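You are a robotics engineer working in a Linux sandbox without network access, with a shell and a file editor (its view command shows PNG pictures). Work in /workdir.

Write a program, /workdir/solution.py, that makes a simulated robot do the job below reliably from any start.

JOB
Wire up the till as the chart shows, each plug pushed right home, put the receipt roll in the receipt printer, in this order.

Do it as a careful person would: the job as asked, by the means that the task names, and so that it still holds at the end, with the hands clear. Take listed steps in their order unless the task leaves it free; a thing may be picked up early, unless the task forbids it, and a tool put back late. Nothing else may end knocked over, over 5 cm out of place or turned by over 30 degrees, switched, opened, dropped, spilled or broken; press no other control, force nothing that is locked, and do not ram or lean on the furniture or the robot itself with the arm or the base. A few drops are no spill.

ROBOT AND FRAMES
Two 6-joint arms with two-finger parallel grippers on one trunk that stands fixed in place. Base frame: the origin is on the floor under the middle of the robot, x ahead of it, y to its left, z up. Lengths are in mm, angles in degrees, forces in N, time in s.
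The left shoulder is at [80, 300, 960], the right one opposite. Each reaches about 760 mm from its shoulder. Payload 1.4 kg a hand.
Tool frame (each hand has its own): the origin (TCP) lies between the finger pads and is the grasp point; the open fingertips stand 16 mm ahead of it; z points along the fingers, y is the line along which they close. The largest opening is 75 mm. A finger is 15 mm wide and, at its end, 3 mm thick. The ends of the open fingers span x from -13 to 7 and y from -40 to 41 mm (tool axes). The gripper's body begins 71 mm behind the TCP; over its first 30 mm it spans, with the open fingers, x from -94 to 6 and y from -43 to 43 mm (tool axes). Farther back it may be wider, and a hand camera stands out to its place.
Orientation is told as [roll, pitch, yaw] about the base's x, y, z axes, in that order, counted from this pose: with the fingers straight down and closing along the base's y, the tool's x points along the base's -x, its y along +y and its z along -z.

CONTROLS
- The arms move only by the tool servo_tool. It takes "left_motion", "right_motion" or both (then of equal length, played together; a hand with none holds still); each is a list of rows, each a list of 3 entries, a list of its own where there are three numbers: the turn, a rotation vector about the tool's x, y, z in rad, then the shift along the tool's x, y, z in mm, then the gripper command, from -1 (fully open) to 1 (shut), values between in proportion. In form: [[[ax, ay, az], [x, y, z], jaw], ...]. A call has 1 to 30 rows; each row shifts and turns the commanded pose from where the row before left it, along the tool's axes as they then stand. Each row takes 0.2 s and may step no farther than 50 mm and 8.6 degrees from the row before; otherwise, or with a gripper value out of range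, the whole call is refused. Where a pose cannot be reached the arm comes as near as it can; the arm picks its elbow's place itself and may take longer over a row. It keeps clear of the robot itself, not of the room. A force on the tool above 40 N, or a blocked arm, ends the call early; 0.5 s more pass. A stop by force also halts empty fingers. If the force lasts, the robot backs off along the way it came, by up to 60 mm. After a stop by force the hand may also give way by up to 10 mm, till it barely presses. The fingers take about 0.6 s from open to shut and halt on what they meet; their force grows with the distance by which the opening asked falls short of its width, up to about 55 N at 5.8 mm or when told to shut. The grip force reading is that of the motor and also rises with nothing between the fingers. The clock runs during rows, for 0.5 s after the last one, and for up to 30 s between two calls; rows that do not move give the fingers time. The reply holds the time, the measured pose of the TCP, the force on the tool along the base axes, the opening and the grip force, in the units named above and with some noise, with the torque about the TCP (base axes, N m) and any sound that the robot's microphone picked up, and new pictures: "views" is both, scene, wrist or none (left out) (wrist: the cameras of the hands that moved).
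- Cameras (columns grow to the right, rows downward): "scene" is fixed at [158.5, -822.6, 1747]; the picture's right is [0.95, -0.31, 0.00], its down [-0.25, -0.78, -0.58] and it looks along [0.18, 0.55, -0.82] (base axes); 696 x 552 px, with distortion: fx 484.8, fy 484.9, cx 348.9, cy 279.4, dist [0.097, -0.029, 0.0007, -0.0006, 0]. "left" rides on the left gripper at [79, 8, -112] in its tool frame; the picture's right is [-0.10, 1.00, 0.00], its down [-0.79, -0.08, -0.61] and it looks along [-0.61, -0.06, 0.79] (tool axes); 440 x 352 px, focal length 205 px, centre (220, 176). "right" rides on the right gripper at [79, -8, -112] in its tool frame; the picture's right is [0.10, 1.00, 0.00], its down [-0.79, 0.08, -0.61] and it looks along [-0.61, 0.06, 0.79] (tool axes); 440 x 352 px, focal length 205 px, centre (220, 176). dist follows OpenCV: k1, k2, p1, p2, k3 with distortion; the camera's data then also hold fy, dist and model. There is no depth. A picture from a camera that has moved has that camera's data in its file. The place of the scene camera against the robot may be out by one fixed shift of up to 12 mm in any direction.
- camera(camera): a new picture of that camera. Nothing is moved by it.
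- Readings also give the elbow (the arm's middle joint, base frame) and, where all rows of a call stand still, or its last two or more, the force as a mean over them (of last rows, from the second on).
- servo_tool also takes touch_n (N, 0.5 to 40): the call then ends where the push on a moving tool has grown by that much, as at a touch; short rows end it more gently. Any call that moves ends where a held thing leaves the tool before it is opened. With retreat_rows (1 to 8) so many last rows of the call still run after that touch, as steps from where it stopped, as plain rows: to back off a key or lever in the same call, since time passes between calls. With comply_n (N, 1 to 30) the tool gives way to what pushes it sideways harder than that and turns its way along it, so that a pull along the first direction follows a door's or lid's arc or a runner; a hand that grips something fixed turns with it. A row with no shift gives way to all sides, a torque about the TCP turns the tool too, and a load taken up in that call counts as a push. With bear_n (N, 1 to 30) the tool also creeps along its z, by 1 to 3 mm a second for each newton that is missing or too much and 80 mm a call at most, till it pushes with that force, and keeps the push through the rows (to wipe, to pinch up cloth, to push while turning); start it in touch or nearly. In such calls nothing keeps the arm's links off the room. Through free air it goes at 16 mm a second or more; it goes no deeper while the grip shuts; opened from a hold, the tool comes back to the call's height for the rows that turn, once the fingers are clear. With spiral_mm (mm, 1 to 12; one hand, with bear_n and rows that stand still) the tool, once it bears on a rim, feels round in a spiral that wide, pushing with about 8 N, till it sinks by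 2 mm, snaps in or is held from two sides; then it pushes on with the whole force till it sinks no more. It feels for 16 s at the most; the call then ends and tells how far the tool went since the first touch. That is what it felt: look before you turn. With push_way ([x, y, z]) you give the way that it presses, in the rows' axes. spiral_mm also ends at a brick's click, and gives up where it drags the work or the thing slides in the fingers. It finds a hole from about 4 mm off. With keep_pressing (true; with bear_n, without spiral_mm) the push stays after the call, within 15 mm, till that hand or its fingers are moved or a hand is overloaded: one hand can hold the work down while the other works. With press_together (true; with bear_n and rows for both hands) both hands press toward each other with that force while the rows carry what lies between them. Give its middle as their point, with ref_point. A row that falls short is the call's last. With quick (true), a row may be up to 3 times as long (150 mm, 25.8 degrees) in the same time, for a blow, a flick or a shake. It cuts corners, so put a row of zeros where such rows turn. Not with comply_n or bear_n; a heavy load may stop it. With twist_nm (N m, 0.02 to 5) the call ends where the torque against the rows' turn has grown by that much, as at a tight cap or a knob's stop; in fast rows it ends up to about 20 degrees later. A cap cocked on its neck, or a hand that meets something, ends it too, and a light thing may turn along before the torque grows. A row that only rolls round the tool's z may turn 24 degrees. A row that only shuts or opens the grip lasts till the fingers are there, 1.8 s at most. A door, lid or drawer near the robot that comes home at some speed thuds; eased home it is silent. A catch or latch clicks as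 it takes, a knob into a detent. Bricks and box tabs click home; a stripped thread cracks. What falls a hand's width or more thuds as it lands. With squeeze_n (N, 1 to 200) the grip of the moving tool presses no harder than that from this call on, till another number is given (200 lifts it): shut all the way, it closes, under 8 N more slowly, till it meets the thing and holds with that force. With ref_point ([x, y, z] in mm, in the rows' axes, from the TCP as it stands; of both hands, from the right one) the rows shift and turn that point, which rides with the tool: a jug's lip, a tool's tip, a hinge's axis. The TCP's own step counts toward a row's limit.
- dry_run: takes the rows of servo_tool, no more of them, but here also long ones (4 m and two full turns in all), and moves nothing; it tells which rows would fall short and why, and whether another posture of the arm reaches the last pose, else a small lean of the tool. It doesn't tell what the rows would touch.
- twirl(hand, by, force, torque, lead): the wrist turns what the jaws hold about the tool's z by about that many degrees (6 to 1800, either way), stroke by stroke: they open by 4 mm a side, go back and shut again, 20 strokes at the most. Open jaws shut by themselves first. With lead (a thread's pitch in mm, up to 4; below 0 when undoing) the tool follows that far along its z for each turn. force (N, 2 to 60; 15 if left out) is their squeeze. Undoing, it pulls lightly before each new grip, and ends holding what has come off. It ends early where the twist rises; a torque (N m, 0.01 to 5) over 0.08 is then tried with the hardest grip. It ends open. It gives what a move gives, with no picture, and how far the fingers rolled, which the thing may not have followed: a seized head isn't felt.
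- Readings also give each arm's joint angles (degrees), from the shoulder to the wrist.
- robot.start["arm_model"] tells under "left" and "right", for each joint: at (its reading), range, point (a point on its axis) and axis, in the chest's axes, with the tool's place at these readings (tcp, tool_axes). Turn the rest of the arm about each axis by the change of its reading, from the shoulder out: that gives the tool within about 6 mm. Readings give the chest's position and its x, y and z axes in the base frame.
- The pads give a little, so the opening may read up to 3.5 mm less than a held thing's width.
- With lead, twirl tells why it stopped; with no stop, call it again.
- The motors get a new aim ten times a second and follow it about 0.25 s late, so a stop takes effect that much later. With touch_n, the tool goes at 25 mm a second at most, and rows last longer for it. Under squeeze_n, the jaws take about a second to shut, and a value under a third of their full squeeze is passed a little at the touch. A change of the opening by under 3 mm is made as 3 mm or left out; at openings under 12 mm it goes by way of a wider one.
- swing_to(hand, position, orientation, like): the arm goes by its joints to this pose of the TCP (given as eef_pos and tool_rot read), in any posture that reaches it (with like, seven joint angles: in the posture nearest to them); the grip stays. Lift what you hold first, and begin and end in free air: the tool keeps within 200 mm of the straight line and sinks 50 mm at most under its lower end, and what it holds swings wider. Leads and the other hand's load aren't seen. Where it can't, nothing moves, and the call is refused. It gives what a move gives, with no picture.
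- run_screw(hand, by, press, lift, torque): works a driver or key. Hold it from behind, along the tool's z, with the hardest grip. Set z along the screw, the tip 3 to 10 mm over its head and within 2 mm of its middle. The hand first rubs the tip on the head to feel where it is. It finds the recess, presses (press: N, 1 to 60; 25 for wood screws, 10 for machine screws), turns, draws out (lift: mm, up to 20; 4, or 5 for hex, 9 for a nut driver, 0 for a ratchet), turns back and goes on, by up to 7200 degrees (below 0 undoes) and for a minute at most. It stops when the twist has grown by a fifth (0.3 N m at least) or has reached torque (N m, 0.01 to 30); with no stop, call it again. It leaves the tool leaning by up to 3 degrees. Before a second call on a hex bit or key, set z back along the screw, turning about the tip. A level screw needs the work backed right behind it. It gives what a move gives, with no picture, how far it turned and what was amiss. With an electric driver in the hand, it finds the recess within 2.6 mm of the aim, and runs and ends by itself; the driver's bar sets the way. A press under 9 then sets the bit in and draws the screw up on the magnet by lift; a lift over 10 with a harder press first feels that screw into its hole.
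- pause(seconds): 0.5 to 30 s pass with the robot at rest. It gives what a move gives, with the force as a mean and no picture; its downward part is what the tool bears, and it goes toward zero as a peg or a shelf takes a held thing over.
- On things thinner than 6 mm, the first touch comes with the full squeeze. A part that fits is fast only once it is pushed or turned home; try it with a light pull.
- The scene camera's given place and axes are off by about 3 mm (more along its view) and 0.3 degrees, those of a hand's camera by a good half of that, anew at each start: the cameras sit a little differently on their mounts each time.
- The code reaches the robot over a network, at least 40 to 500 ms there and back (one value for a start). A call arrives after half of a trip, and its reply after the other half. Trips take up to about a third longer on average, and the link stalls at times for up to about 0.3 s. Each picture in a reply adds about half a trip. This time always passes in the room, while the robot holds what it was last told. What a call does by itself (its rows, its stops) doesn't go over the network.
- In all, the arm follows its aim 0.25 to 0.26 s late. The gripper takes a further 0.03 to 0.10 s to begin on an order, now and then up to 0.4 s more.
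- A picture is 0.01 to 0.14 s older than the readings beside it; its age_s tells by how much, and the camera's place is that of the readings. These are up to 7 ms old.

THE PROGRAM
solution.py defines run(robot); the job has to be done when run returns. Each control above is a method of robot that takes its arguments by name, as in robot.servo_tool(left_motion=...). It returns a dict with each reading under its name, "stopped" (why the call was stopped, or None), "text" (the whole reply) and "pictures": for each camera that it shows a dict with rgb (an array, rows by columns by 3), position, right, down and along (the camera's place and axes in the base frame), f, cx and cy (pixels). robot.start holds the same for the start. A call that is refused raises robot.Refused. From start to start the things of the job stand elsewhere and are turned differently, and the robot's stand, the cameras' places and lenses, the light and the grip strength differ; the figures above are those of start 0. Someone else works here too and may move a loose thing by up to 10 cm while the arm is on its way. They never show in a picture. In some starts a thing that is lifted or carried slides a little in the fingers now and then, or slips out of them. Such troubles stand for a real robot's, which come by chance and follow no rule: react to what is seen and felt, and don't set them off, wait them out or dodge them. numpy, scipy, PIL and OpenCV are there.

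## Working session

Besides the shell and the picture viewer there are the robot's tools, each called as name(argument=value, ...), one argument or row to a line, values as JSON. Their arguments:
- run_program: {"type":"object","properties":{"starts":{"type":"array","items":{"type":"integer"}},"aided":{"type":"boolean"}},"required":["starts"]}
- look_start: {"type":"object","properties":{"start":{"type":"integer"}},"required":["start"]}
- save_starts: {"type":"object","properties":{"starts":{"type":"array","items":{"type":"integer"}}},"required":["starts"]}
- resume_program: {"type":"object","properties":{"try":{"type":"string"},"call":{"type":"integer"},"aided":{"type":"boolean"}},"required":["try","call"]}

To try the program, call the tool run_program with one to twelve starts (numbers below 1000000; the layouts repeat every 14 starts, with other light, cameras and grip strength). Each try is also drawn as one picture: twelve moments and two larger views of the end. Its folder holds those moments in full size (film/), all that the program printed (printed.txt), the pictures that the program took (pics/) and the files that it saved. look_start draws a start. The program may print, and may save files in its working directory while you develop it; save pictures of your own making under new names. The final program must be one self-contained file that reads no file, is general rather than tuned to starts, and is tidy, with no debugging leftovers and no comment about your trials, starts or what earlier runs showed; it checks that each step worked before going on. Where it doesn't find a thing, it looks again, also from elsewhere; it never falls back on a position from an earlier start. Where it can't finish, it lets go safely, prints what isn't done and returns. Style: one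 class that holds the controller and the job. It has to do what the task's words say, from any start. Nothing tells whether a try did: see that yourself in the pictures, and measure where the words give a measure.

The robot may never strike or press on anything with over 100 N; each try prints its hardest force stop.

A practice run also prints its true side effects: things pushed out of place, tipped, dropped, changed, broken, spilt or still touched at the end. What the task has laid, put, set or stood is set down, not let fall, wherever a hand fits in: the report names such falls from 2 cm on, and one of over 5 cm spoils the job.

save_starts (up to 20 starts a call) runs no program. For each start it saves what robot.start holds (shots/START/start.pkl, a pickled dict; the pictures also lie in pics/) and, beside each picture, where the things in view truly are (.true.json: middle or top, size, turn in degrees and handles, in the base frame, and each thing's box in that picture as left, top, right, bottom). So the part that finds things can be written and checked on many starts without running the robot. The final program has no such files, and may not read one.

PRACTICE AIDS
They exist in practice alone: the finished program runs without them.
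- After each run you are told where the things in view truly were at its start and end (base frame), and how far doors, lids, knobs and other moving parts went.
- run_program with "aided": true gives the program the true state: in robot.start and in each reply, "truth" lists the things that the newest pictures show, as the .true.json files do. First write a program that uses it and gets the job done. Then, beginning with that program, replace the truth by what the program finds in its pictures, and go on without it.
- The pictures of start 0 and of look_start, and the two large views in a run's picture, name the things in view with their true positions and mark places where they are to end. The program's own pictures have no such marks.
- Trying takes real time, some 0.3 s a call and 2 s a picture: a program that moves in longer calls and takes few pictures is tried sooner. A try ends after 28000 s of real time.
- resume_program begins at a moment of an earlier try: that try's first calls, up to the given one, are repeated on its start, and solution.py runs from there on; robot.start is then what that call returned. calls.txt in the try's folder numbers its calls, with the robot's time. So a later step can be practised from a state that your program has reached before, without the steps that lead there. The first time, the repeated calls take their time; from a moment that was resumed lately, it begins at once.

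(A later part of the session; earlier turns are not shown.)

```bash
cd /workdir && cat src/f_job.py
```

```text
    # ------------------------------------------------------------ finding the things

    def find_till(self):
        """Place the till roughly from whole pictures, then exactly from its sockets."""
        pictures = self.robot.start["pictures"]
        for _ in range(3):
            views = [make_view(pictures[name]) for name in ("left", "right", "scene")]
            for view, arm in zip(views, self.arms):
                self.mask_gripper(view, arm)
            for place in rough_places(views)[:2]:
                self.rough = self.till = place
                for arm in self.arms:
                    self.lock_on(arm)
                if self.fixes:
                    return
            pictures = {name: self.robot.camera(camera=name)["pictures"][name] for name in pictures}
        raise Setback("the till was not found")

    def lock_on(self, arm):
        """Look at the sockets from several sides, to learn how this arm truly stands to them."""
        middle = np.clip(0.6 * self.hand(arm)[1, 3] - 20, -200, 60)
        arm.opening, seen = 3, 0
        for x, aside, z, yaw, tilt in ((-130, 0, 175, 0, 30), (-100, -40, 115, -25, 40), (-100, 40, 115, 25, 40),
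                                       (-190, 0, 175, 0, 40), (-170, -100, 175, 15, 45), (-230, -60, 150, -10, 50)):
            pose = frame((x, middle + aside, z), hand_axes(yaw, tilt))
            if seen < 3 and (seen or z > 140) and self.reaches(arm, [pose]):
                try:
                    self.travel(arm, pose, z)
                    seen += self.look(arm).marks > 1
                except Setback:
                    continue
        arm.ready, arm.rest = seen > 1, arm.joints
        if self.fixes:
            self.park(arm)

    def arms_for(self, *points):
        """The arms that can work, each with the cost of using it at these points, the best first."""
        costs = [(sum(abs(carry(self.till, point)[1] - arm.points[0][1]) for point in points) / 60 + 2 * arm.parked, arm)
                 for arm in self.arms if arm.ready]
        return sorted(costs, key=lambda item: item[0])

    def look_at(self, point, yaw=0.0):
        """Look down on a point of the table and note what lies there."""
        for (tilt, ahead), (_, arm) in product(((0, 15), (20, 70), (40, 170)), self.arms_for(point)):
            for way in (yaw, self.bearing(arm, point)):
                place = np.r_[point[:2], 165] - euler(yaw=way)[:, 0] * ahead
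                pose = frame(np.minimum(place, [-110, 400, 165]), hand_axes(way, tilt))
                if pose[0, 3] > place[0] - 35 and self.clearances(arm, [pose], 3)[0] > 20 and self.reaches(arm, [pose]):
                    self.turn_to(arm)
                    arm.opening = 3
                    self.travel(arm, pose)
                    return self.note_table(self.look(arm))

    def note_table(self, view):
        """Bring the list of loose plugs, the roll's place and the map of litter up to date."""
        roll = spot_roll(view)
        if roll and (self.roll is None or roll.share > 0.6):
            self.roll = SimpleNamespace(kind="roll", pose=roll.pose)
        plugged = [plug for plug in self.plugs if plug.socket]
        covered = [carry(plug.pose, parts_of(plug.kind)[0] * [1.5, 1, 1]) for plug in plugged]
        if self.roll:
            covered.append(carry(self.roll.pose, parts_of("roll")[0] * 1.15))
        shown, paints, found = read_table(view, covered)
        loose = [SimpleNamespace(kind=colour, pose=fit.pose, socket=None, share=fit.share, fresh=True)
                 for colour, fit in found]
        for plug in self.plugs:
            around = carry(plug.pose, lattice([-20, 0, 20], [-12, 12], [0])[:, :, 0])
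            if not (plug.socket or sample(shown.astype(np.float32), grid_cells(around)).min() > 0.5):
                plug.share *= 0.9
                loose.append(plug)
        self.plugs = plugged
        for plug in sorted(loose, key=lambda plug: -plug.share):
            alike = [other for other in self.plugs if other.kind == plug.kind]
            if len(alike) < 2 and all(other.socket or distance(other.pose, plug.pose) > 25 for other in alike):
                self.plugs.append(plug)
        for colour, paint in paints.items():
            self.litter[colour][shown] = paint[shown] > 0.5

    def search(self, found, near=None):
        """Look over the table from one place after another until found() holds."""
        places = [(-130, 280, 0), (-130, -20, 0), (-130, -280, 0), (-130, -500, 0), (-90, 400, -20),
                  (-190, 130, 20), (-70, 130, -20), (-190, -380, -20), (-70, -150, 20), (-60, -570, 25)]
        for x, y, yaw in places if near is None else sorted(places, key=lambda place: abs(place[1] - near[1])):
            if found():
                break
            self.look_at(np.array([x, y, 0.0]), yaw)
        return found()

    def review(self, plug):
        """Look at a plug again that may have moved; True if that was needed."""
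        if plug.fresh:
            return False
        plug.fresh = True
        self.look_at(plug.pose[:3, 3])
        return True

    def loose_ends(self, colour):
        return [plug for plug in self.plugs if plug.kind == colour and not plug.socket]

    def under_loop(self, point):
        """How much a point is under a lead that hangs between two sockets, from 0 to 1."""
        ends = Counter(plug.kind for plug in self.plugs if plug.socket)
        apart = min([box_distance(point, *loop_of(colour)) for colour in ends if ends[colour] == 2], default=np.inf)
        return np.clip(1 - apart / 55, 0, 1)

    # ------------------------------------------------------------ choosing how to take a plug

    def litter_at(self, plug, pose, xs, ys):
        """How much of these points round a plug's pose is covered by other leads."""
        cells = grid_cells(carry(lying(plug.kind, *pose[:2, 3], heading(pose)), lattice(xs, ys, [0])[:, :, 0]))
        return np.max([sample(paint, cells) for colour, paint in self.litter.items() if colour != plug.kind], 0).mean()

    def grips(self, plug, pose, arm, options):
        """Those of the options (cost, grip) that this arm can use on a plug at this pose, the best first."""
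        (width, height), boxes, rated = girth(plug.kind, pose), self.obstacles(arm), []
        others = np.array([other.pose[:3, 3] for other in self.plugs if other is not plug] + [BAY])
        for cost, grip in options:
            hand, xs = grip_pose(plug.kind, pose, grip), grip.slide + np.r_[-6:13:3]
            beside = np.linspace(width / 2 + 2, (width + grip.room) / 2 + 5, 6)
            litter = self.litter_at(plug, pose, xs, np.r_[-beside, beside]) * is_loose(pose)
            if litter > 0.035 and not grip.lift and self.boldness < 3:
                continue  # the fingers would pinch another lead
            cost += litter * (30 if grip.lift else 100) + self.litter_at(plug, pose, xs, [-4, 0, 4]) * 60
            cost += 12 * (np.linalg.norm(others - (hand @ arm.mount)[:3, 3], axis=1).min() < 45)
            highest = grip.lift + (width + grip.room / 2) * abs(hand[:3, 1] @ pose[:3, 1 + (not on_side(pose))])
            cost += 3 * max(0, highest + 5 - height)
            cost += 40 * self.under_loop(pose[:3, 3]) + 10 * self.under_loop((hand @ arm.mount)[:3, 3])
            rated.append((cost + 4 * self.boldness * self.dice.random(), grip, hand))
        for cost, grip, hand in sorted(rated, key=lambda item: item[0]):
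            way = [hand, shifted(hand, [0, 0, 30]), self.hover(hand)]
            if self.clearances(arm, way, width + grip.room, boxes=boxes).min() > 4 and self.reaches(arm, way):
                if self.joints_for(arm, hand)[2] > PICKING_ELBOW:
                    yield cost, grip

    @staticmethod
    def hover(hand):
        """The pose from which the hand comes down to a grip: above and behind it, and off the devices' faces."""
        return shifted(hand, hand[:3, 0] * [27, 27, 0] + [-np.clip(hand[0, 3] + 60, 0, 25), 0, 70])

    def stand_off(self, arm, socket, in_hand):
        """The hand's pose before a socket, if possible with the held plug seen against a plain face; or None."""
        for depth, above in ((-40, -19 if socket.startswith("till") else 5), (-25, 12), (-15, 35)):
            pose = seated(socket, depth, (0, above)) @ inverse(in_hand)
            if self.reaches(arm, [pose]):
                return pose

    def seat_cost(self, arm, socket, kind, in_hand):
        """How tight it is for this arm to push a plug home that it holds like this; None if it cannot."""
        way = [pose @ inverse(in_hand) for pose in (seated(socket), seated(socket, -16), seated(socket, -10, (0, 25)))]
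        joints = self.joints_for(arm, way[0])
        if (joints is None or joints[2] < PUSHING_ELBOW or not self.reaches(arm, way, joints)
                or self.stand_off(arm, socket, in_hand) is None):
            return None
        pushing = joints + self.give(arm, joints, 24 * AHEAD)
        clearance = self.clearances(arm, way, breadth(kind, in_hand)).min()
        if clearance > 4 and ((arm.limits[0] < pushing) & (pushing < arm.limits[1])).all():
            return max(0, 9.5 - clearance) + max(0, 75 - joints[2]) / 6

    def holds(self, arm, socket, pose):
        """The grips on a plug at this pose with which this arm can push it home in a socket, as (cost, grip)."""
        kind, found = SOCKETS[socket][0], []
        for group in HOLDS:
            for tilt, lean, slide in [] if found else group:
                grip = Grip(tilt, lean + roll_of(pose), 0, 22, slide, 0)
                cost = self.seat_cost(arm, socket, kind, clamped(grip_pose(kind, pose, grip), pose))
                if cost is not None:
                    found.append((cost + abs(tilt - 43) / 2 + abs(slide + 3) / 2, grip))
        return found

    def in_reach(self, socket):
        """Whether a plug can go straight from the table to this socket."""
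        return any(self.holds(arm, socket, lying(SOCKETS[socket][0], -150, 0, 0)) for arm in self.arms if arm.ready)

    def plan_grip(self, plug, pose, socket):
        """The best (cost, arm, grip) to take a plug at this pose straight to a socket, or None."""
        if on_side(pose):
            return None
        roll, plans = roll_of(pose), []
        leans = roll + np.array([0, 9, -9] + [-np.copysign(16, roll)] * int(abs(roll) > 20))
        to_serve = [SOCKETS[name][1] for name in self.open_sockets() if SOCKETS[name][0] == plug.kind]
        for arm_cost, arm in self.arms_for(pose[:3, 3], *to_serve):
            if plans and arm_cost > plans[0][0]:
                break
            options = self.holds(arm, socket, pose)
            if is_loose(pose):  # it lines itself up, so the hand may be turned a little
                options = [(cost + abs(lean - 0.65 * roll) / 2 + abs(skew) / 4 + abs(22 - abs(lean) / 2 - room) / 5
                            + 6 * bool(lean), grip._replace(lean=lean, skew=skew, room=room))
                           for (cost, grip), lean, skew, room in product(options, leans, (0, 12, -12), (22, 12))]
            plans += [(arm_cost + cost, arm, grip) for cost, grip in islice(self.grips(plug, pose, arm, options), 1)]
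        return min(plans, key=lambda plan: plan[0], default=None)

    def anchor(self, plug):
        """Where a plug's lead is fast, if its other end is in a socket."""
        return next((carry(other.pose, (-27, 0, 0)) for other in self.plugs
                     if other.kind == plug.kind and other.socket and other is not plug), None)

    def free_places(self, plug, near):
        """Poses on the open table, near this one, to which a plug's lead lets it go, the best first.

        A lead that is fast at its other end twists the less, the straighter it runs."""
        rated, anchor = [], self.anchor(plug)
        xs = np.unique(np.clip(near[0, 3] + np.array([-100, -50, -25, 0, 25, 50, 100]), -195, -70))
        for x, aside, turning in product(xs, np.r_[-210:211:30], np.r_[-120:121:30]):
            place = lying(plug.kind, x, near[1, 3] + aside, heading(near) + turning)
            cost = distance(place, near) / 10 + abs(turning) / 8
            if anchor is not None:
                way = carry(place, (-27, 0, 0)) - anchor
                if np.linalg.norm(way) > LEAD_LENGTH - 25:
                    continue
                cost += (LEAD_LENGTH - way @ place[:3, 0]) / (5 if on_side(plug.pose) else 15)
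            cost += 150 * self.litter_at(plug, place, np.r_[-24:31:6], np.r_[-24:25:4])
            cost += 40 * self.under_loop(place[:3, 3]) + max(0, TABLE_FRONT + 25 - carry(place, (-110, 0, 0))[0]) / 2
            rated.append((cost, place))
        return [place for _, place in sorted(rated, key=lambda item: item[0])]

    def landing(self, arm, kind, in_hand, place, roll):
        """The hand's pose that sets a plug down at a place with this roll, or None if the arm cannot do that."""
        hand, width = place @ frame(axes=euler(roll)) @ inverse(in_hand), PLUG[kind][1]
        corners = np.vstack([carry(in_hand, parts_of(kind)[0]), *finger_corners(width)])
        hand = shifted(hand, [0, 0, -carry(hand, corners)[:, 2].min()])
        way = [hand, shifted(hand, [0, 0, 25] - 30 * hand[:3, 2])]
        if (self.under_loop(carry(hand, (-10, 0, -90))) < 0.8 and self.clearances(arm, way, width + 4).min() > 2
                and self.reaches(arm, way)):
            return hand

    def plan_shift(self, plug, socket):
        """How to move a plug to a place from where it can be taken for a socket: (arm, grip, place, roll), or None.

        A plug that lies on its side is set down tipped so far that it falls flat."""
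        roll, rolls, tilts, height = roll_of(plug.pose), [0], (35, 20, 0), girth(plug.kind, plug.pose)[1]
        if on_side(plug.pose):
            roll, rolls, tilts = roll - np.copysign(90, roll), np.copysign([35, 145], roll), (0,)
        options = [(abs(grip.tilt - 20) / 10 + abs(grip.lean * np.cos(np.radians(grip.skew)) - 0.7 * roll) / 3
                    + abs((grip.skew + 90) % 180 - 90) / 5 + (22 - grip.room) / 5 + grip.lift / 2, grip)
                   for grip in map(Grip._make, product(tilts, (0, 10, -10, 18, -18, 26, -26, 34, -34),
                                                       (0, 20, -20, 180, 160, 200), (22, 12), (0,), (0, 0.55 * height)))]
        ways = sorted(((arm_cost + cost, arm, grip) for arm_cost, arm in self.arms_for(plug.pose[:3, 3])
                       for cost, grip in islice(self.grips(plug, plug.pose, arm, options), 12)), key=lambda way: way[0])
        for place in self.free_places(plug, plug.pose)[:250] if ways else []:
            for roll, (_, arm, grip) in product(rolls, ways):
                if self.landing(arm, plug.kind, clamped(grip_pose(plug.kind, plug.pose, grip), plug.pose), place, roll) is not None:
                    plan = self.plan_grip(plug, place, socket)
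                    if plan and (self.boldness or is_plain(plan[2])):
                        return arm, grip, place, roll
< truncated lines 245-439 >
...           self.choose_cant(arm, socket)
            self.settle(arm, self.seating(arm, socket, -4, offset), AHEAD, 2, 2)
            self.look(arm)
            self.settle(arm, self.seating(arm, socket, 0, offset), AHEAD, 1.3, 5, beyond=3.5, force=3)
            touch = self.nose(arm)[0]
            if self.push_home(arm, socket, offset):
                return
            if self.nose(arm)[0] < touch + 1.5:
                ray = plug.gripped[:3, 3] / np.linalg.norm(plug.gripped[:3, 3])
                plug.gripped = shifted(plug.gripped, -0.7 * self.nose(arm)[0] * ray)
            else:
                binds += 1
            plug.known = False
            self.draw_back(arm)
            self.follow(arm, [before], 12)
            if binds == 2:
                break
        raise Setback(f"a {plug.kind} plug did not go into the {socket} socket")

    def push_home(self, arm, socket, offset=(0, 0)):
        """Push with growing force until the plug snaps in, and let go; False if it stands on the socket's rim."""
        plug, first = arm.held, self.nose(arm)[0]
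        for force in PUSHES:
            self.press(arm, self.seating(arm, socket, self.nose(arm)[0] + 2.5, offset), force)
            if self.reply["text"].rfind("snap") > self.reply["text"].rfind("pop"):
                if self.reply["stopped"]:  # the hand has backed off, and may have taken the plug along
                    self.press(arm, self.seating(arm, socket, self.nose(arm)[0] + 2.5, offset), PUSHES[1])
                plug.socket, plug.pose = socket, seated(socket)
                self.let_go(arm)
                self.in_doubt |= self.inspect(plug, self.look(arm)) > HOME_WITHIN
                return True
            depth, *aside = self.nose(arm) - SOCKETS[socket][1]
            if np.hypot(*aside) > 4.5 or (force[0] > 20 and depth < first + 1.5):
                break
        return False

    def draw_back(self, arm):
        """Pull the held plug straight off the nearest socket, no harder than needed."""
        socket = min(SOCKETS, key=lambda name: np.linalg.norm(SOCKETS[name][1] - self.nose(arm)))
        for force in (2, 5, 9, 14, 20, 26):
            depth, *aside = self.nose(arm) - SOCKETS[socket][1]
            if depth > -4 and np.hypot(*aside) < 25:
                self.press(arm, self.seating(arm, socket, depth - 6, aside if force == 2 else (0, 0.5)), -force * AHEAD)
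        if depth > -15 and np.hypot(*aside) < 25:
            self.follow(arm, [self.seating(arm, socket, -25, (0, 3))], 8)

    def inspect(self, plug, view):
        """How far a plug stands out of its socket in this view; infinite if it is not seen there."""
        home = seated(plug.socket)
        fit = best_fit(fit_outline(view, shifted(home, -out * AHEAD), plug.kind, spread(2.5, 0.7, 0.5, 1, 1.5, 1.5), (4, 2.5, 1.5))
                       for out in (0, 4, 8))
        return home[0, 3] - fit.pose[0, 3] if fit.share > 0.4 else np.inf

    def stands_out(self, plug):
        """How far a plug stands out of its socket; if it seems to, it is looked at from other sides too."""
        outs = []
        for (_, arm), yaw in product(self.arms_for(plug.pose[:3, 3]), (0, 25, -25, 45)):
            pose = frame(plug.pose[:3, 3] + euler(yaw=yaw) @ [-60, 0, 0] + [0, 0, 85], hand_axes(yaw, 25))
            if self.clearances(arm, [pose], 50)[0] > 12 and self.reaches(arm, [pose]):
                self.turn_to(arm)
                arm.opening = 50
                self.travel(arm, pose, 160)
                outs.append(self.inspect(plug, self.look(arm)))
                if outs[-1] < HOME_WITHIN or len(outs) == 3:
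                    break
        return min(outs, default=0)

    def take_seated(self, plug, bound_for):
        """Grip a plug that sits in a socket, so as to push it home in that or another; gives the arm that has it."""
        known, socket, plug.socket = self.plugs, plug.socket, None
        try:
            plan = self.plan_grip(plug, plug.pose, bound_for)
            if not plan:
                raise Setback(f"the plug in the {socket} socket cannot be gripped")
            self.pick(plan[1], plug, plan[2])
        except Setback:
            self.plugs, plug.socket, plug.pose = known, socket, seated(socket)
            raise
        return plan[1]

    def check_plugs(self):
        """Look at every plug that should be home; push in one that stands out, and forget one that is gone."""
        for plug in sorted((plug for plug in self.plugs if plug.socket), key=lambda plug: -plug.pose[1, 3]):
            out, socket = self.stands_out(plug), plug.socket
            if out == np.inf:
                self.plugs = [other for other in self.plugs if other is not plug]
            elif out > HOME_WITHIN:
                plug.pose = shifted(plug.pose, -out * AHEAD)
                arm = self.take_seated(plug, socket)
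                if not self.push_home(arm, socket):
                    self.draw_back(arm)
                    self.plug_in(arm, socket)
        self.in_doubt = False

    def lay_anew(self, plug):
        """Pull out a lead whose free end cannot be had, lay it out afresh and plug it in again."""
        socket, arm = plug.socket, self.take_seated(plug, plug.socket)
        self.draw_back(arm)
        self.plug_in(arm, self.lay_out(arm, socket))

    def move_over(self, plug, socket):
        """Take a plug by its corners, which only a socket lets the fingers do, and move it to another socket."""
        arm = self.take_seated(plug, socket)
        plug.known = True  # the socket has placed it in the fingers more exactly than a picture would
        self.draw_back(arm)
        try:
            self.plug_in(arm, socket)
        except Setback:
            self.plug_in(arm, fellow(socket))
            raise

    # ------------------------------------------------------------ the wiring, step by step

    def open_sockets(self):
        """The sockets that still lack a plug, in the order to serve them."""
        return [socket for socket in ORDER if all(plug.socket != socket for plug in self.plugs)]

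    def advance(self, socket):
        """Bring a loose plug to a socket, or nearer to that; False if none can be had."""
        plans = [(self.plan_grip(plug, plug.pose, socket), plug) for plug in self.loose_ends(SOCKETS[socket][0])]
        plans.sort(key=lambda item: item[0][0] if item[0] else 50 + 40 * self.under_loop(item[1].pose[:3, 3]))
        plan, plug = plans[0]
        if self.review(plug):
            return True
        if not (plan and (is_plain(plan[2]) or self.boldness)) and self.shift([plug for _, plug in plans], socket):
            self.setbacks[socket] += 0.5
            return True
        if plan:
            _, arm, grip = plan
            self.pick(arm, plug, grip)
            self.plug_in(arm, self.lay_out(arm, socket) if self.anchor(plug) is None else socket)
        return bool(plan)

    def work_on(self, socket):
        """Take the next step toward having a plug in this socket."""
        colour, place, _ = SOCKETS[socket]
        fast = [plug for plug in self.plugs if plug.kind == colour and plug.socket]
        if not self.in_reach(socket):
            if fast:
                return self.move_over(fast[0], socket)
            socket = fellow(socket)
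        stuck = fast and self.setbacks[socket] > 5 * (1 + self.setbacks[colour])
        if stuck or not (self.search(lambda: self.loose_ends(colour), place) and self.advance(socket)):
            self.plugs = [plug for plug in self.plugs if plug.socket or plug.kind != colour]
            if not fast:
                raise Setback(f"no {colour} plug is within reach")
            self.setbacks.update([colour, socket])
            self.lay_anew(fast[0])

    def attempt(self, name, step, *arguments):
        """Try a step; after each setback, its choices are varied more boldly."""
        self.boldness = min(int(self.setbacks[name]), 3)
        try:
            step(*arguments)
        except (Setback, np.linalg.LinAlgError) as setback:
            self.setbacks[name] += 1
            self.recover(setback)

    def recover(self, setback):
        """After a setback, leave the hands empty and off the table."""
        print(f"Setback: {setback}.")
        for arm in self.arms:
            for _ in range(4):
                with suppress(Setback):
                    self.unload(arm)
                    break

    def unload(self, arm):
        """Set down what is still in a hand."""
        thing = arm.held
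        if thing and arm.width < 2.5:
            thing.pose, arm.held = shifted(thing.pose, (self.hand(arm) - thing.pose)[:3, 3] * [1, 1, 0]), None
            self.roll = None if thing is self.roll else self.roll
        if not arm.held:
            if self.hand(arm)[2, 3] < 60:
                self.let_go(arm)
            return
        thing.width = arm.width
        if thing is self.roll:
            self.set_roll_down(arm, thing.pose)
        else:
            self.draw_back(arm)
            anchored = self.anchor(thing) is not None and is_loose(thing.pose)
            places = self.free_places(thing, thing.pose if anchored else self.hand(arm) @ self.in_hand(arm))
            self.lay_down(arm, places, 90 * (abs(self.in_hand(arm)[1, 1]) < 0.7))

    def wire_up(self):
        """Serve the sockets one by one; the plugs are checked at the end, and when one may have come out."""
        checked = False
        while True:
            sockets = [socket for socket in self.open_sockets() if self.setbacks[socket] < PATIENCE]
            if (self.in_doubt or not (sockets or checked)) and self.setbacks["check"] < PATIENCE:
                self.in_doubt = checked = True
                self.attempt("check", self.check_plugs)
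            elif sockets:
                checked = False
                self.setbacks[sockets[0]] += 0.1
                self.attempt(sockets[0], self.work_on, sockets[0])
            else:
                return

    # ------------------------------------------------------------ the roll

    def roll_landing(self, arm, in_hand, place):
        """The hand's pose that lays the roll at a place, or None if the arm cannot do that."""
        for skew, tilt in product((0, 180), (22, 35, 10, 45, 0)):
            axes = hand_axes(heading(place) + skew, tilt)
            hand = frame(place[:3, 3] - axes @ in_hand[:3, 3], axes)
            if self.reaches(arm, [hand, shifted(hand, [0, 0, 80])]):
                return hand

    def plan_roll_grip(self):
        """The arm and the grip with which to take the roll by its end faces."""
        pose = self.roll.pose
        for (_, arm), skew, tilt in product(self.arms_for(pose[:3, 3], BAY), (0, 180), (22, 35, 10, 0)):
            grip = Grip(tilt, 0, skew, FULL_OPENING - ROLL_WIDTH, 0, 5)
            hand = grip_pose("roll", pose, grip)
            if (self.clearances(arm, [hand], FULL_OPENING, boxes=self.obstacles(arm)[:-1])[0] > 3
                    and self.reaches(arm, [hand, self.hover(hand)])
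                    and self.roll_landing(arm, clamped(hand, pose), frame(BAY)) is not None):
                return arm, grip
        self.roll = None
        raise Setback("the roll lies out of reach")

    def take_roll(self):
        """Grip the roll, after a look that tells whether it is still there; gives the arm that has it."""
        roll, (arm, grip) = self.roll, self.plan_roll_grip()
        self.turn_to(arm)
        arm.opening = FULL_OPENING
        self.travel(arm, self.hover(grip_pose("roll", roll.pose, grip)), 140)
        for height in (35, 0):
            view, self.roll = self.look(arm), None
            fit = fit_outline(view, roll.pose, "roll", spread(5, 5, 2, 0.5, 0.5, 6), (9, 5, 3, 2))
            if fit.share < 0.4 or distance(fit.pose, roll.pose) > 15:
                self.note_table(view)
                raise Setback("the roll is not where it was")
            self.roll, roll.pose = roll, fit.pose
            self.follow(arm, [shifted(grip_pose("roll", roll.pose, grip), [0, 0, height + 10])], 12)
            self.settle(arm, shifted(grip_pose("roll", roll.pose, grip), [0, 0, height]), DOWN, 3, 2)
        self.set_jaws(arm, 0, squeeze_n=25)
        if abs(arm.width - ROLL_WIDTH) > 5:
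            self.roll = None
            raise Setback("the fingers missed the roll")
        self.note_grip(arm, roll)
        return arm

    def set_roll_down(self, arm, place):
        """Carry the held roll over a place, lower it until it lies there, and let go."""
        def landing(height):
            hand = self.roll_landing(arm, self.in_hand(arm), place)
            if hand is None:
                raise Setback("the roll's place is out of reach")
            return shifted(hand, [0, 0, height])

        self.travel(arm, landing(55), 125)
        self.look(arm)
        self.settle(arm, landing(45), DOWN, 3, 3)
        self.look(arm)
        self.follow(arm, [landing(10)], 10)
        self.follow(arm, [landing(-4)], 4)
        self.let_go(arm, 10)

    def check_bay(self):
        """Look whether the roll lies in the printer."""
        for (_, arm), tilt in product(self.arms_for(BAY), (22, 35, 45)):
            pose = frame(BAY + [-15, 0, 75], hand_axes(0, tilt))
            if self.reaches(arm, [pose]):
                self.turn_to(arm)
                arm.opening = FULL_OPENING
                self.travel(arm, pose, 135)
                view = self.look(arm)
                fit = best_fit(fit_outline(view, frame(BAY + [x, 0, 0]), "roll", spread(5, 8, 2, 0.5, 0.5, 8), (9, 5, 3, 2))
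                               for x in (0, -10, 10))
                if fit.share > 0.45 and (abs(fit.pose[:3, 3] - BAY) < [20, 30, 12]).all():
                    self.roll_loaded = True
                    return
        self.roll = None
        raise Setback("the roll is not in the printer")

    def load_roll(self):
        if self.search(lambda: self.roll, BAY):
            self.set_roll_down(self.take_roll(), frame(BAY))
        self.check_bay()

    # ------------------------------------------------------------ the whole job

    def run(self):
        self.attempt("till", self.find_till)
        if any(arm.ready for arm in self.arms):
            self.attempt("search", self.search, lambda: len(self.plugs) == len(SOCKETS))
            self.wire_up()
            while not (self.open_sockets() or self.roll_loaded) and self.setbacks["roll"] < PATIENCE:
                self.attempt("roll", self.load_roll)
            if self.in_doubt:
                self.wire_up()
            for arm in self.arms * 2:
                self.attempt("park", self.park, arm)
        undone = [f"no plug is home in the {socket} socket" for socket in self.open_sockets()]
        undone += [] if self.roll_loaded else ["the roll is not in the printer"]
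        print("Not done: " + "; ".join(undone) + "." if undone else "The till is wired up and the roll is in the printer.")


def run(robot):
    TillJob(robot).run()
```

```bash
cd /workdir && sed -n 243,442p src/f_job.py
```

```text
                    if plan and (self.boldness or is_plain(plan[2])):
                        return arm, grip, place, roll
                    break

    # ------------------------------------------------------------ taking and laying down

    def lose(self, plug):
        """Forget a plug that is not where it was, and look for it there."""
        self.plugs = [other for other in self.plugs if other is not plug]
        self.look_at(plug.pose[:3, 3])
        raise Setback(f"a {plug.kind} plug is not where it was")

    def close_in(self, arm, plug, grip):
        """Bring the open fingers round a plug on the table, looking as they come nearer."""
        def above(height):
            return shifted(grip_pose(plug.kind, plug.pose, grip), [0, 0, height])

        self.travel(arm, self.hover(above(0)), 130)
        fit = fit_lying(self.look(arm), plug.pose, plug.kind, (0, 30, -30), ((0, 0), (6, 0), (-6, 0), (0, 6), (0, -6)), 16)
        if fit.share < 0.45:
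            self.lose(plug)
        planned, plug.pose, plug.fresh = plug.pose, fit.pose, True
        if distance(fit.pose, planned) > 12 or (fit.pose[:3, 0] @ planned[:3, 0] < 0.96):
            raise Setback(f"a {plug.kind} plug has moved")
        if abs(roll_of(fit.pose) - roll_of(planned)) % 165 > 15 or abs(fit.pose[2, 0] - planned[2, 0]) > 0.15:
            raise Setback(f"a {plug.kind} plug lies tipped")
        self.follow(arm, [above(28)], 15)
        self.settle(arm, above(20), DOWN, 3, 2)
        fit = fit_outline(self.look(arm), plug.pose, plug.kind, spread(1.5, 2, 1.5, 0.5, 0.5, 2), (6, 3, 2, 1.5))
        if fit.share < 0.15:
            self.lose(plug)
        if fit.share > 0.4:
            plug.pose = fit.pose
        self.settle(arm, above(0), DOWN, 1.8, 3, beyond=2.5 * (is_loose(plug.pose) and not grip.lift))

    def pick(self, arm, plug, grip, squarely=True):
        """Grip a plug, gently at first: the fingers' opening tells whether they have it alone, and by which faces."""
        self.turn_to(arm)
        arm.opening = girth(plug.kind, plug.pose)[0] + grip.room
        self.close_in(arm, plug, grip)
        self.set_jaws(arm, 0, squeeze_n=12)
        width, height = breadth(plug.kind, clamped(self.hand(arm), plug.pose)), girth(plug.kind, plug.pose)[1]
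        if arm.width < (width + 1.5 if squarely else np.hypot(width, height) - 1.5):
            self.set_jaws(arm, 0, squeeze_n=200)
            if abs(arm.width + 1 - width) < 1:
                return self.note_grip(arm, plug)
            if abs(arm.width + 1 - height) < 0.7:
                plug.pose = lying(plug.kind, *plug.pose[:2, 3], heading(plug.pose), roll_of(plug.pose) + 90)
                raise Setback(f"a {plug.kind} plug lies on another face than it seemed to")
            if not squarely and arm.width > min(width, height) - 2:
                return self.note_grip(arm, plug)
        plug.fresh = False
        raise Setback(f"the fingers missed a {plug.kind} plug")

    def note_grip(self, arm, thing):
        thing.gripped = inverse(nudged(arm.mount, self.errors[arm.errors][9:])) @ clamped(self.hand(arm), thing.pose)
        arm.held, thing.in_camera, thing.width = thing, thing.gripped, arm.width
        thing.sightings, thing.known, thing.cant = [], False, 0
        for plug in self.plugs:
            plug.fresh = False

    def slack_pull(self, arm):
        """The shift toward its other end that keeps the held plug's lead slack as it is lifted."""
        anchor = self.anchor(arm.held)
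        way = np.zeros(3) if anchor is None else (anchor - self.hand(arm)[:3, 3]) * [1, 1, 0]
        return way * max(0, 1 - 0.77 * LEAD_LENGTH / max(np.linalg.norm(way), 1))

    def lay_down(self, arm, places, roll):
        """Set the held plug down at the first of these places that the arm can reach."""
        for place in places:
            hand = self.landing(arm, arm.held.kind, self.in_hand(arm), place, roll)
            if hand is not None:
                self.travel(arm, shifted(hand, [0, 0, 22]), 45, self.slack_pull(arm))
                self.follow(arm, [shifted(hand, DOWN)], 8)
                return self.let_go(arm)
        raise Setback(f"there is no place for a {arm.held.kind} plug")

    def let_go(self, arm, room=14):
        """Open the fingers a little and draw the hand away, backward and, as far as the arm reaches, up."""
        thing, hand = arm.held, self.hand(arm)
        if thing and thing.kind != "roll" and not thing.socket:
            thing.pose = hand @ self.in_hand(arm)
        arm.held = None
        self.set_jaws(arm, min(FULL_OPENING, max(arm.opening, arm.width + room)))
        back = shifted(hand, [0, 0, 8] - 25 * hand[:3, 2])
        for way in [back, shifted(back, [0, 0, 30])], [back], [shifted(hand, [-30, 0, 12])]:
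            if self.joints_for(arm, way[-1], arm.joints, 2) is not None:
                return self.follow(arm, way, 12)

    def shift(self, plugs, socket):
        """Move one of these plugs to where it can be taken better; False if there is no way to."""
        for plug in plugs:
            plan = self.plan_shift(plug, socket)
            if plan and not self.review(plug):
                arm, grip, place, roll = plan
                self.pick(arm, plug, grip, squarely=False)
                self.lay_down(arm, [place], roll)
            if plan:
                return True
        return False

    def laying_way(self, arm, socket, place):
        """The hand's poses that lift the held lead clear and lay it from this place toward a socket, or None.

        A plug that could come to rest on its narrow side is toppled over its broad one, then dragged into line."""
        def holding(x, y, z, yaw, pitch):
            return frame((x, y, z), euler(0, pitch, yaw)) @ frame((72, 0, 0)) @ inverse(self.in_hand(arm))

        hand, (x, y), side = self.hand(arm), place[:2, 3], np.sign(heading(place))
        end, (_, width, height, _, _) = SOCKETS[socket][1][1] + side * 25, PLUG[arm.held.kind]
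        for above, yaw, pitch, share in product((35, 10), -side * np.array([45, 20, 0, -25, -50]), (-20, -40), (0, 0.5, 1)):
            if height < width < 1.3 * height:
                foot = np.array([max(x, -150), y + side * 55])
                stops = [(*foot, HANGING + above), (*foot, HANGING), (*foot + euler(yaw=yaw)[:2, 0] * 60, 280),
                         (x + 20, y + 0.27 * (end - y), 235)]
            else:
                stops = [(x, y + side * 20, HANGING + above), (x, y + side * 20, HANGING), (x, y + 0.27 * (end - y), 250)]
            lifting = min(hand[1, 3] + share * (y - hand[1, 3]) / 2, 290)
            hands = [shifted(hand, [-10, 0, 100]),
                     holding(np.clip(hand[0, 3], -170, -130), lifting, HANGING + above, share * yaw, pitch),
                     *(holding(*stop, yaw, pitch) for stop in stops),
                     holding(x, y + 0.65 * (end - y), 165, yaw, pitch / 2), holding(x / 2 - 75, end, 100, yaw, 0)]
            way = [pose for a, b in zip([hand] + hands, hands) for pose in between(a, b, 40, 8)]
            if all(self.reaches(arm, [pose]) for pose in hands[2:0:-1]) and self.reaches(arm, way, arm.joints):
                clearances = self.clearances(arm, way, arm.width)
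                if clearances[:3].min() > -2 and clearances[3:].min() > 12:
                    return hands

    def lay_out(self, arm, socket):
        """Lift a loose lead clear of the others and lay it so that its far end is easy to take next.

        The best side for that is the right, where no leads hang yet. Gives the socket for the held end:
        this one, unless the far end is much better off with the lead the other way round."""
        plug, rated = arm.held, []
        far = SimpleNamespace(kind=plug.kind, socket=None, share=0.5, fresh=False)
        self.plugs = [other for other in self.plugs if other.kind != plug.kind or other is plug]
        firsts = [socket] + [fellow(socket)] * (self.seat_cost(arm, fellow(socket), plug.kind, self.in_hand(arm)) is not None)
        for first, side, x, slack in product(firsts, (1, -1), (-135, -150, -110, -166), (0, 50, 100)):
            place = lying(plug.kind, x, SOCKETS[first][1][1] + side * (325 + 0.55 * x - slack), side * 75)
            cost = (abs(x + 135) / 8 + slack / 4 + 150 * self.litter_at(far, place, np.r_[-40:41:8], np.r_[-24:25:4])
                    + 60 * self.under_loop(place[:3, 3]) + 60 * (side > 0) + 35 * (first != socket))
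            rated.append((cost, first, place))
        for _, first, far.pose in sorted(rated, key=lambda item: item[0]):
            second = fellow(first) if self.in_reach(fellow(first)) else first
            way = self.plan_grip(far, far.pose, second) and self.laying_way(arm, first, far.pose)
            if way:
                self.plugs.append(far)
                arm.parked = False
                self.follow(arm, way[:3], 25)
                self.drive(arm, [], still=12)  # the lead stops swinging
                self.follow(arm, way[3:], 18)
                return first
        return socket

    # ------------------------------------------------------------ plugging in

    def nose(self, arm):
        """Where the tip of the held plug's nose is."""
        length, _, _, _, nose = PLUG[arm.held.kind]
        return carry(self.hand(arm) @ self.in_hand(arm), (length / 2 + nose, 0, 0))

    def seating(self, arm, socket, depth, offset=(0, 0)):
        """The hand's pose with the held plug's nose so deep in a socket."""
        play = -SIDE_PLAY * np.sin(np.radians(self.bearing(arm, SOCKETS[socket][1])))
        return seated(socket, depth, np.add(offset, (play, 0)), arm.held.cant) @ inverse(self.in_hand(arm))

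    def take_bearings(self, arm, socket, before):
        """Look from a pose before a socket; if no mark shows there, look from higher up as well."""
        if not self.look(arm).marks:
            for aside in (0, -35, 35):
                with suppress(Setback):
                    self.travel(arm, self.seating(arm, socket, -55, (aside, 55)), 0)
                    if self.look(arm).marks > 1:
                        break
            self.travel(arm, before, 0)
            self.look(arm)

    def choose_cant(self, arm, socket):
        """Pitch the held plug against its socket as little as gives the hand room and reach to push it home."""
        for arm.held.cant in (0, 2, -2, 4, -4):
            home = self.seating(arm, socket, None)
            if self.joints_for(arm, home, arm.joints) is not None and self.clearances(arm, [home], arm.width)[0] > 3.5:
                return
        raise Setback(f"a {arm.held.kind} plug sits askew in the fingers")

    def plug_in(self, arm, socket):
        """Carry the held plug to a socket, line it up by sight and push it home."""
        plug, binds = arm.held, 0
        before = self.stand_off(arm, socket, self.in_hand(arm))
        if before is None:
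            raise Setback(f"a {plug.kind} plug sits askew in the fingers")
        self.travel(arm, before, max(SOCKETS[socket][1][2] + 25, 95), self.slack_pull(arm))
        for offset in ((0, 0.5), (0, 0.5), (1.2, 1.5), (-1.2, -0.5), (-1.2, 1.5), (1.2, -0.5)):
            self.take_bearings(arm, socket, before)
            self.settle(arm, self.seating(arm, socket, -10, (0, -2)), AHEAD, 3, 2)
            self.look(arm)
            self.choose_cant(arm, socket)
            self.settle(arm, self.seating(arm, socket, -4, offset), AHEAD, 2, 2)
            self.look(arm)
            self.settle(arm, self.seating(arm, socket, 0, offset), AHEAD, 1.3, 5, beyond=3.5, force=3)
```

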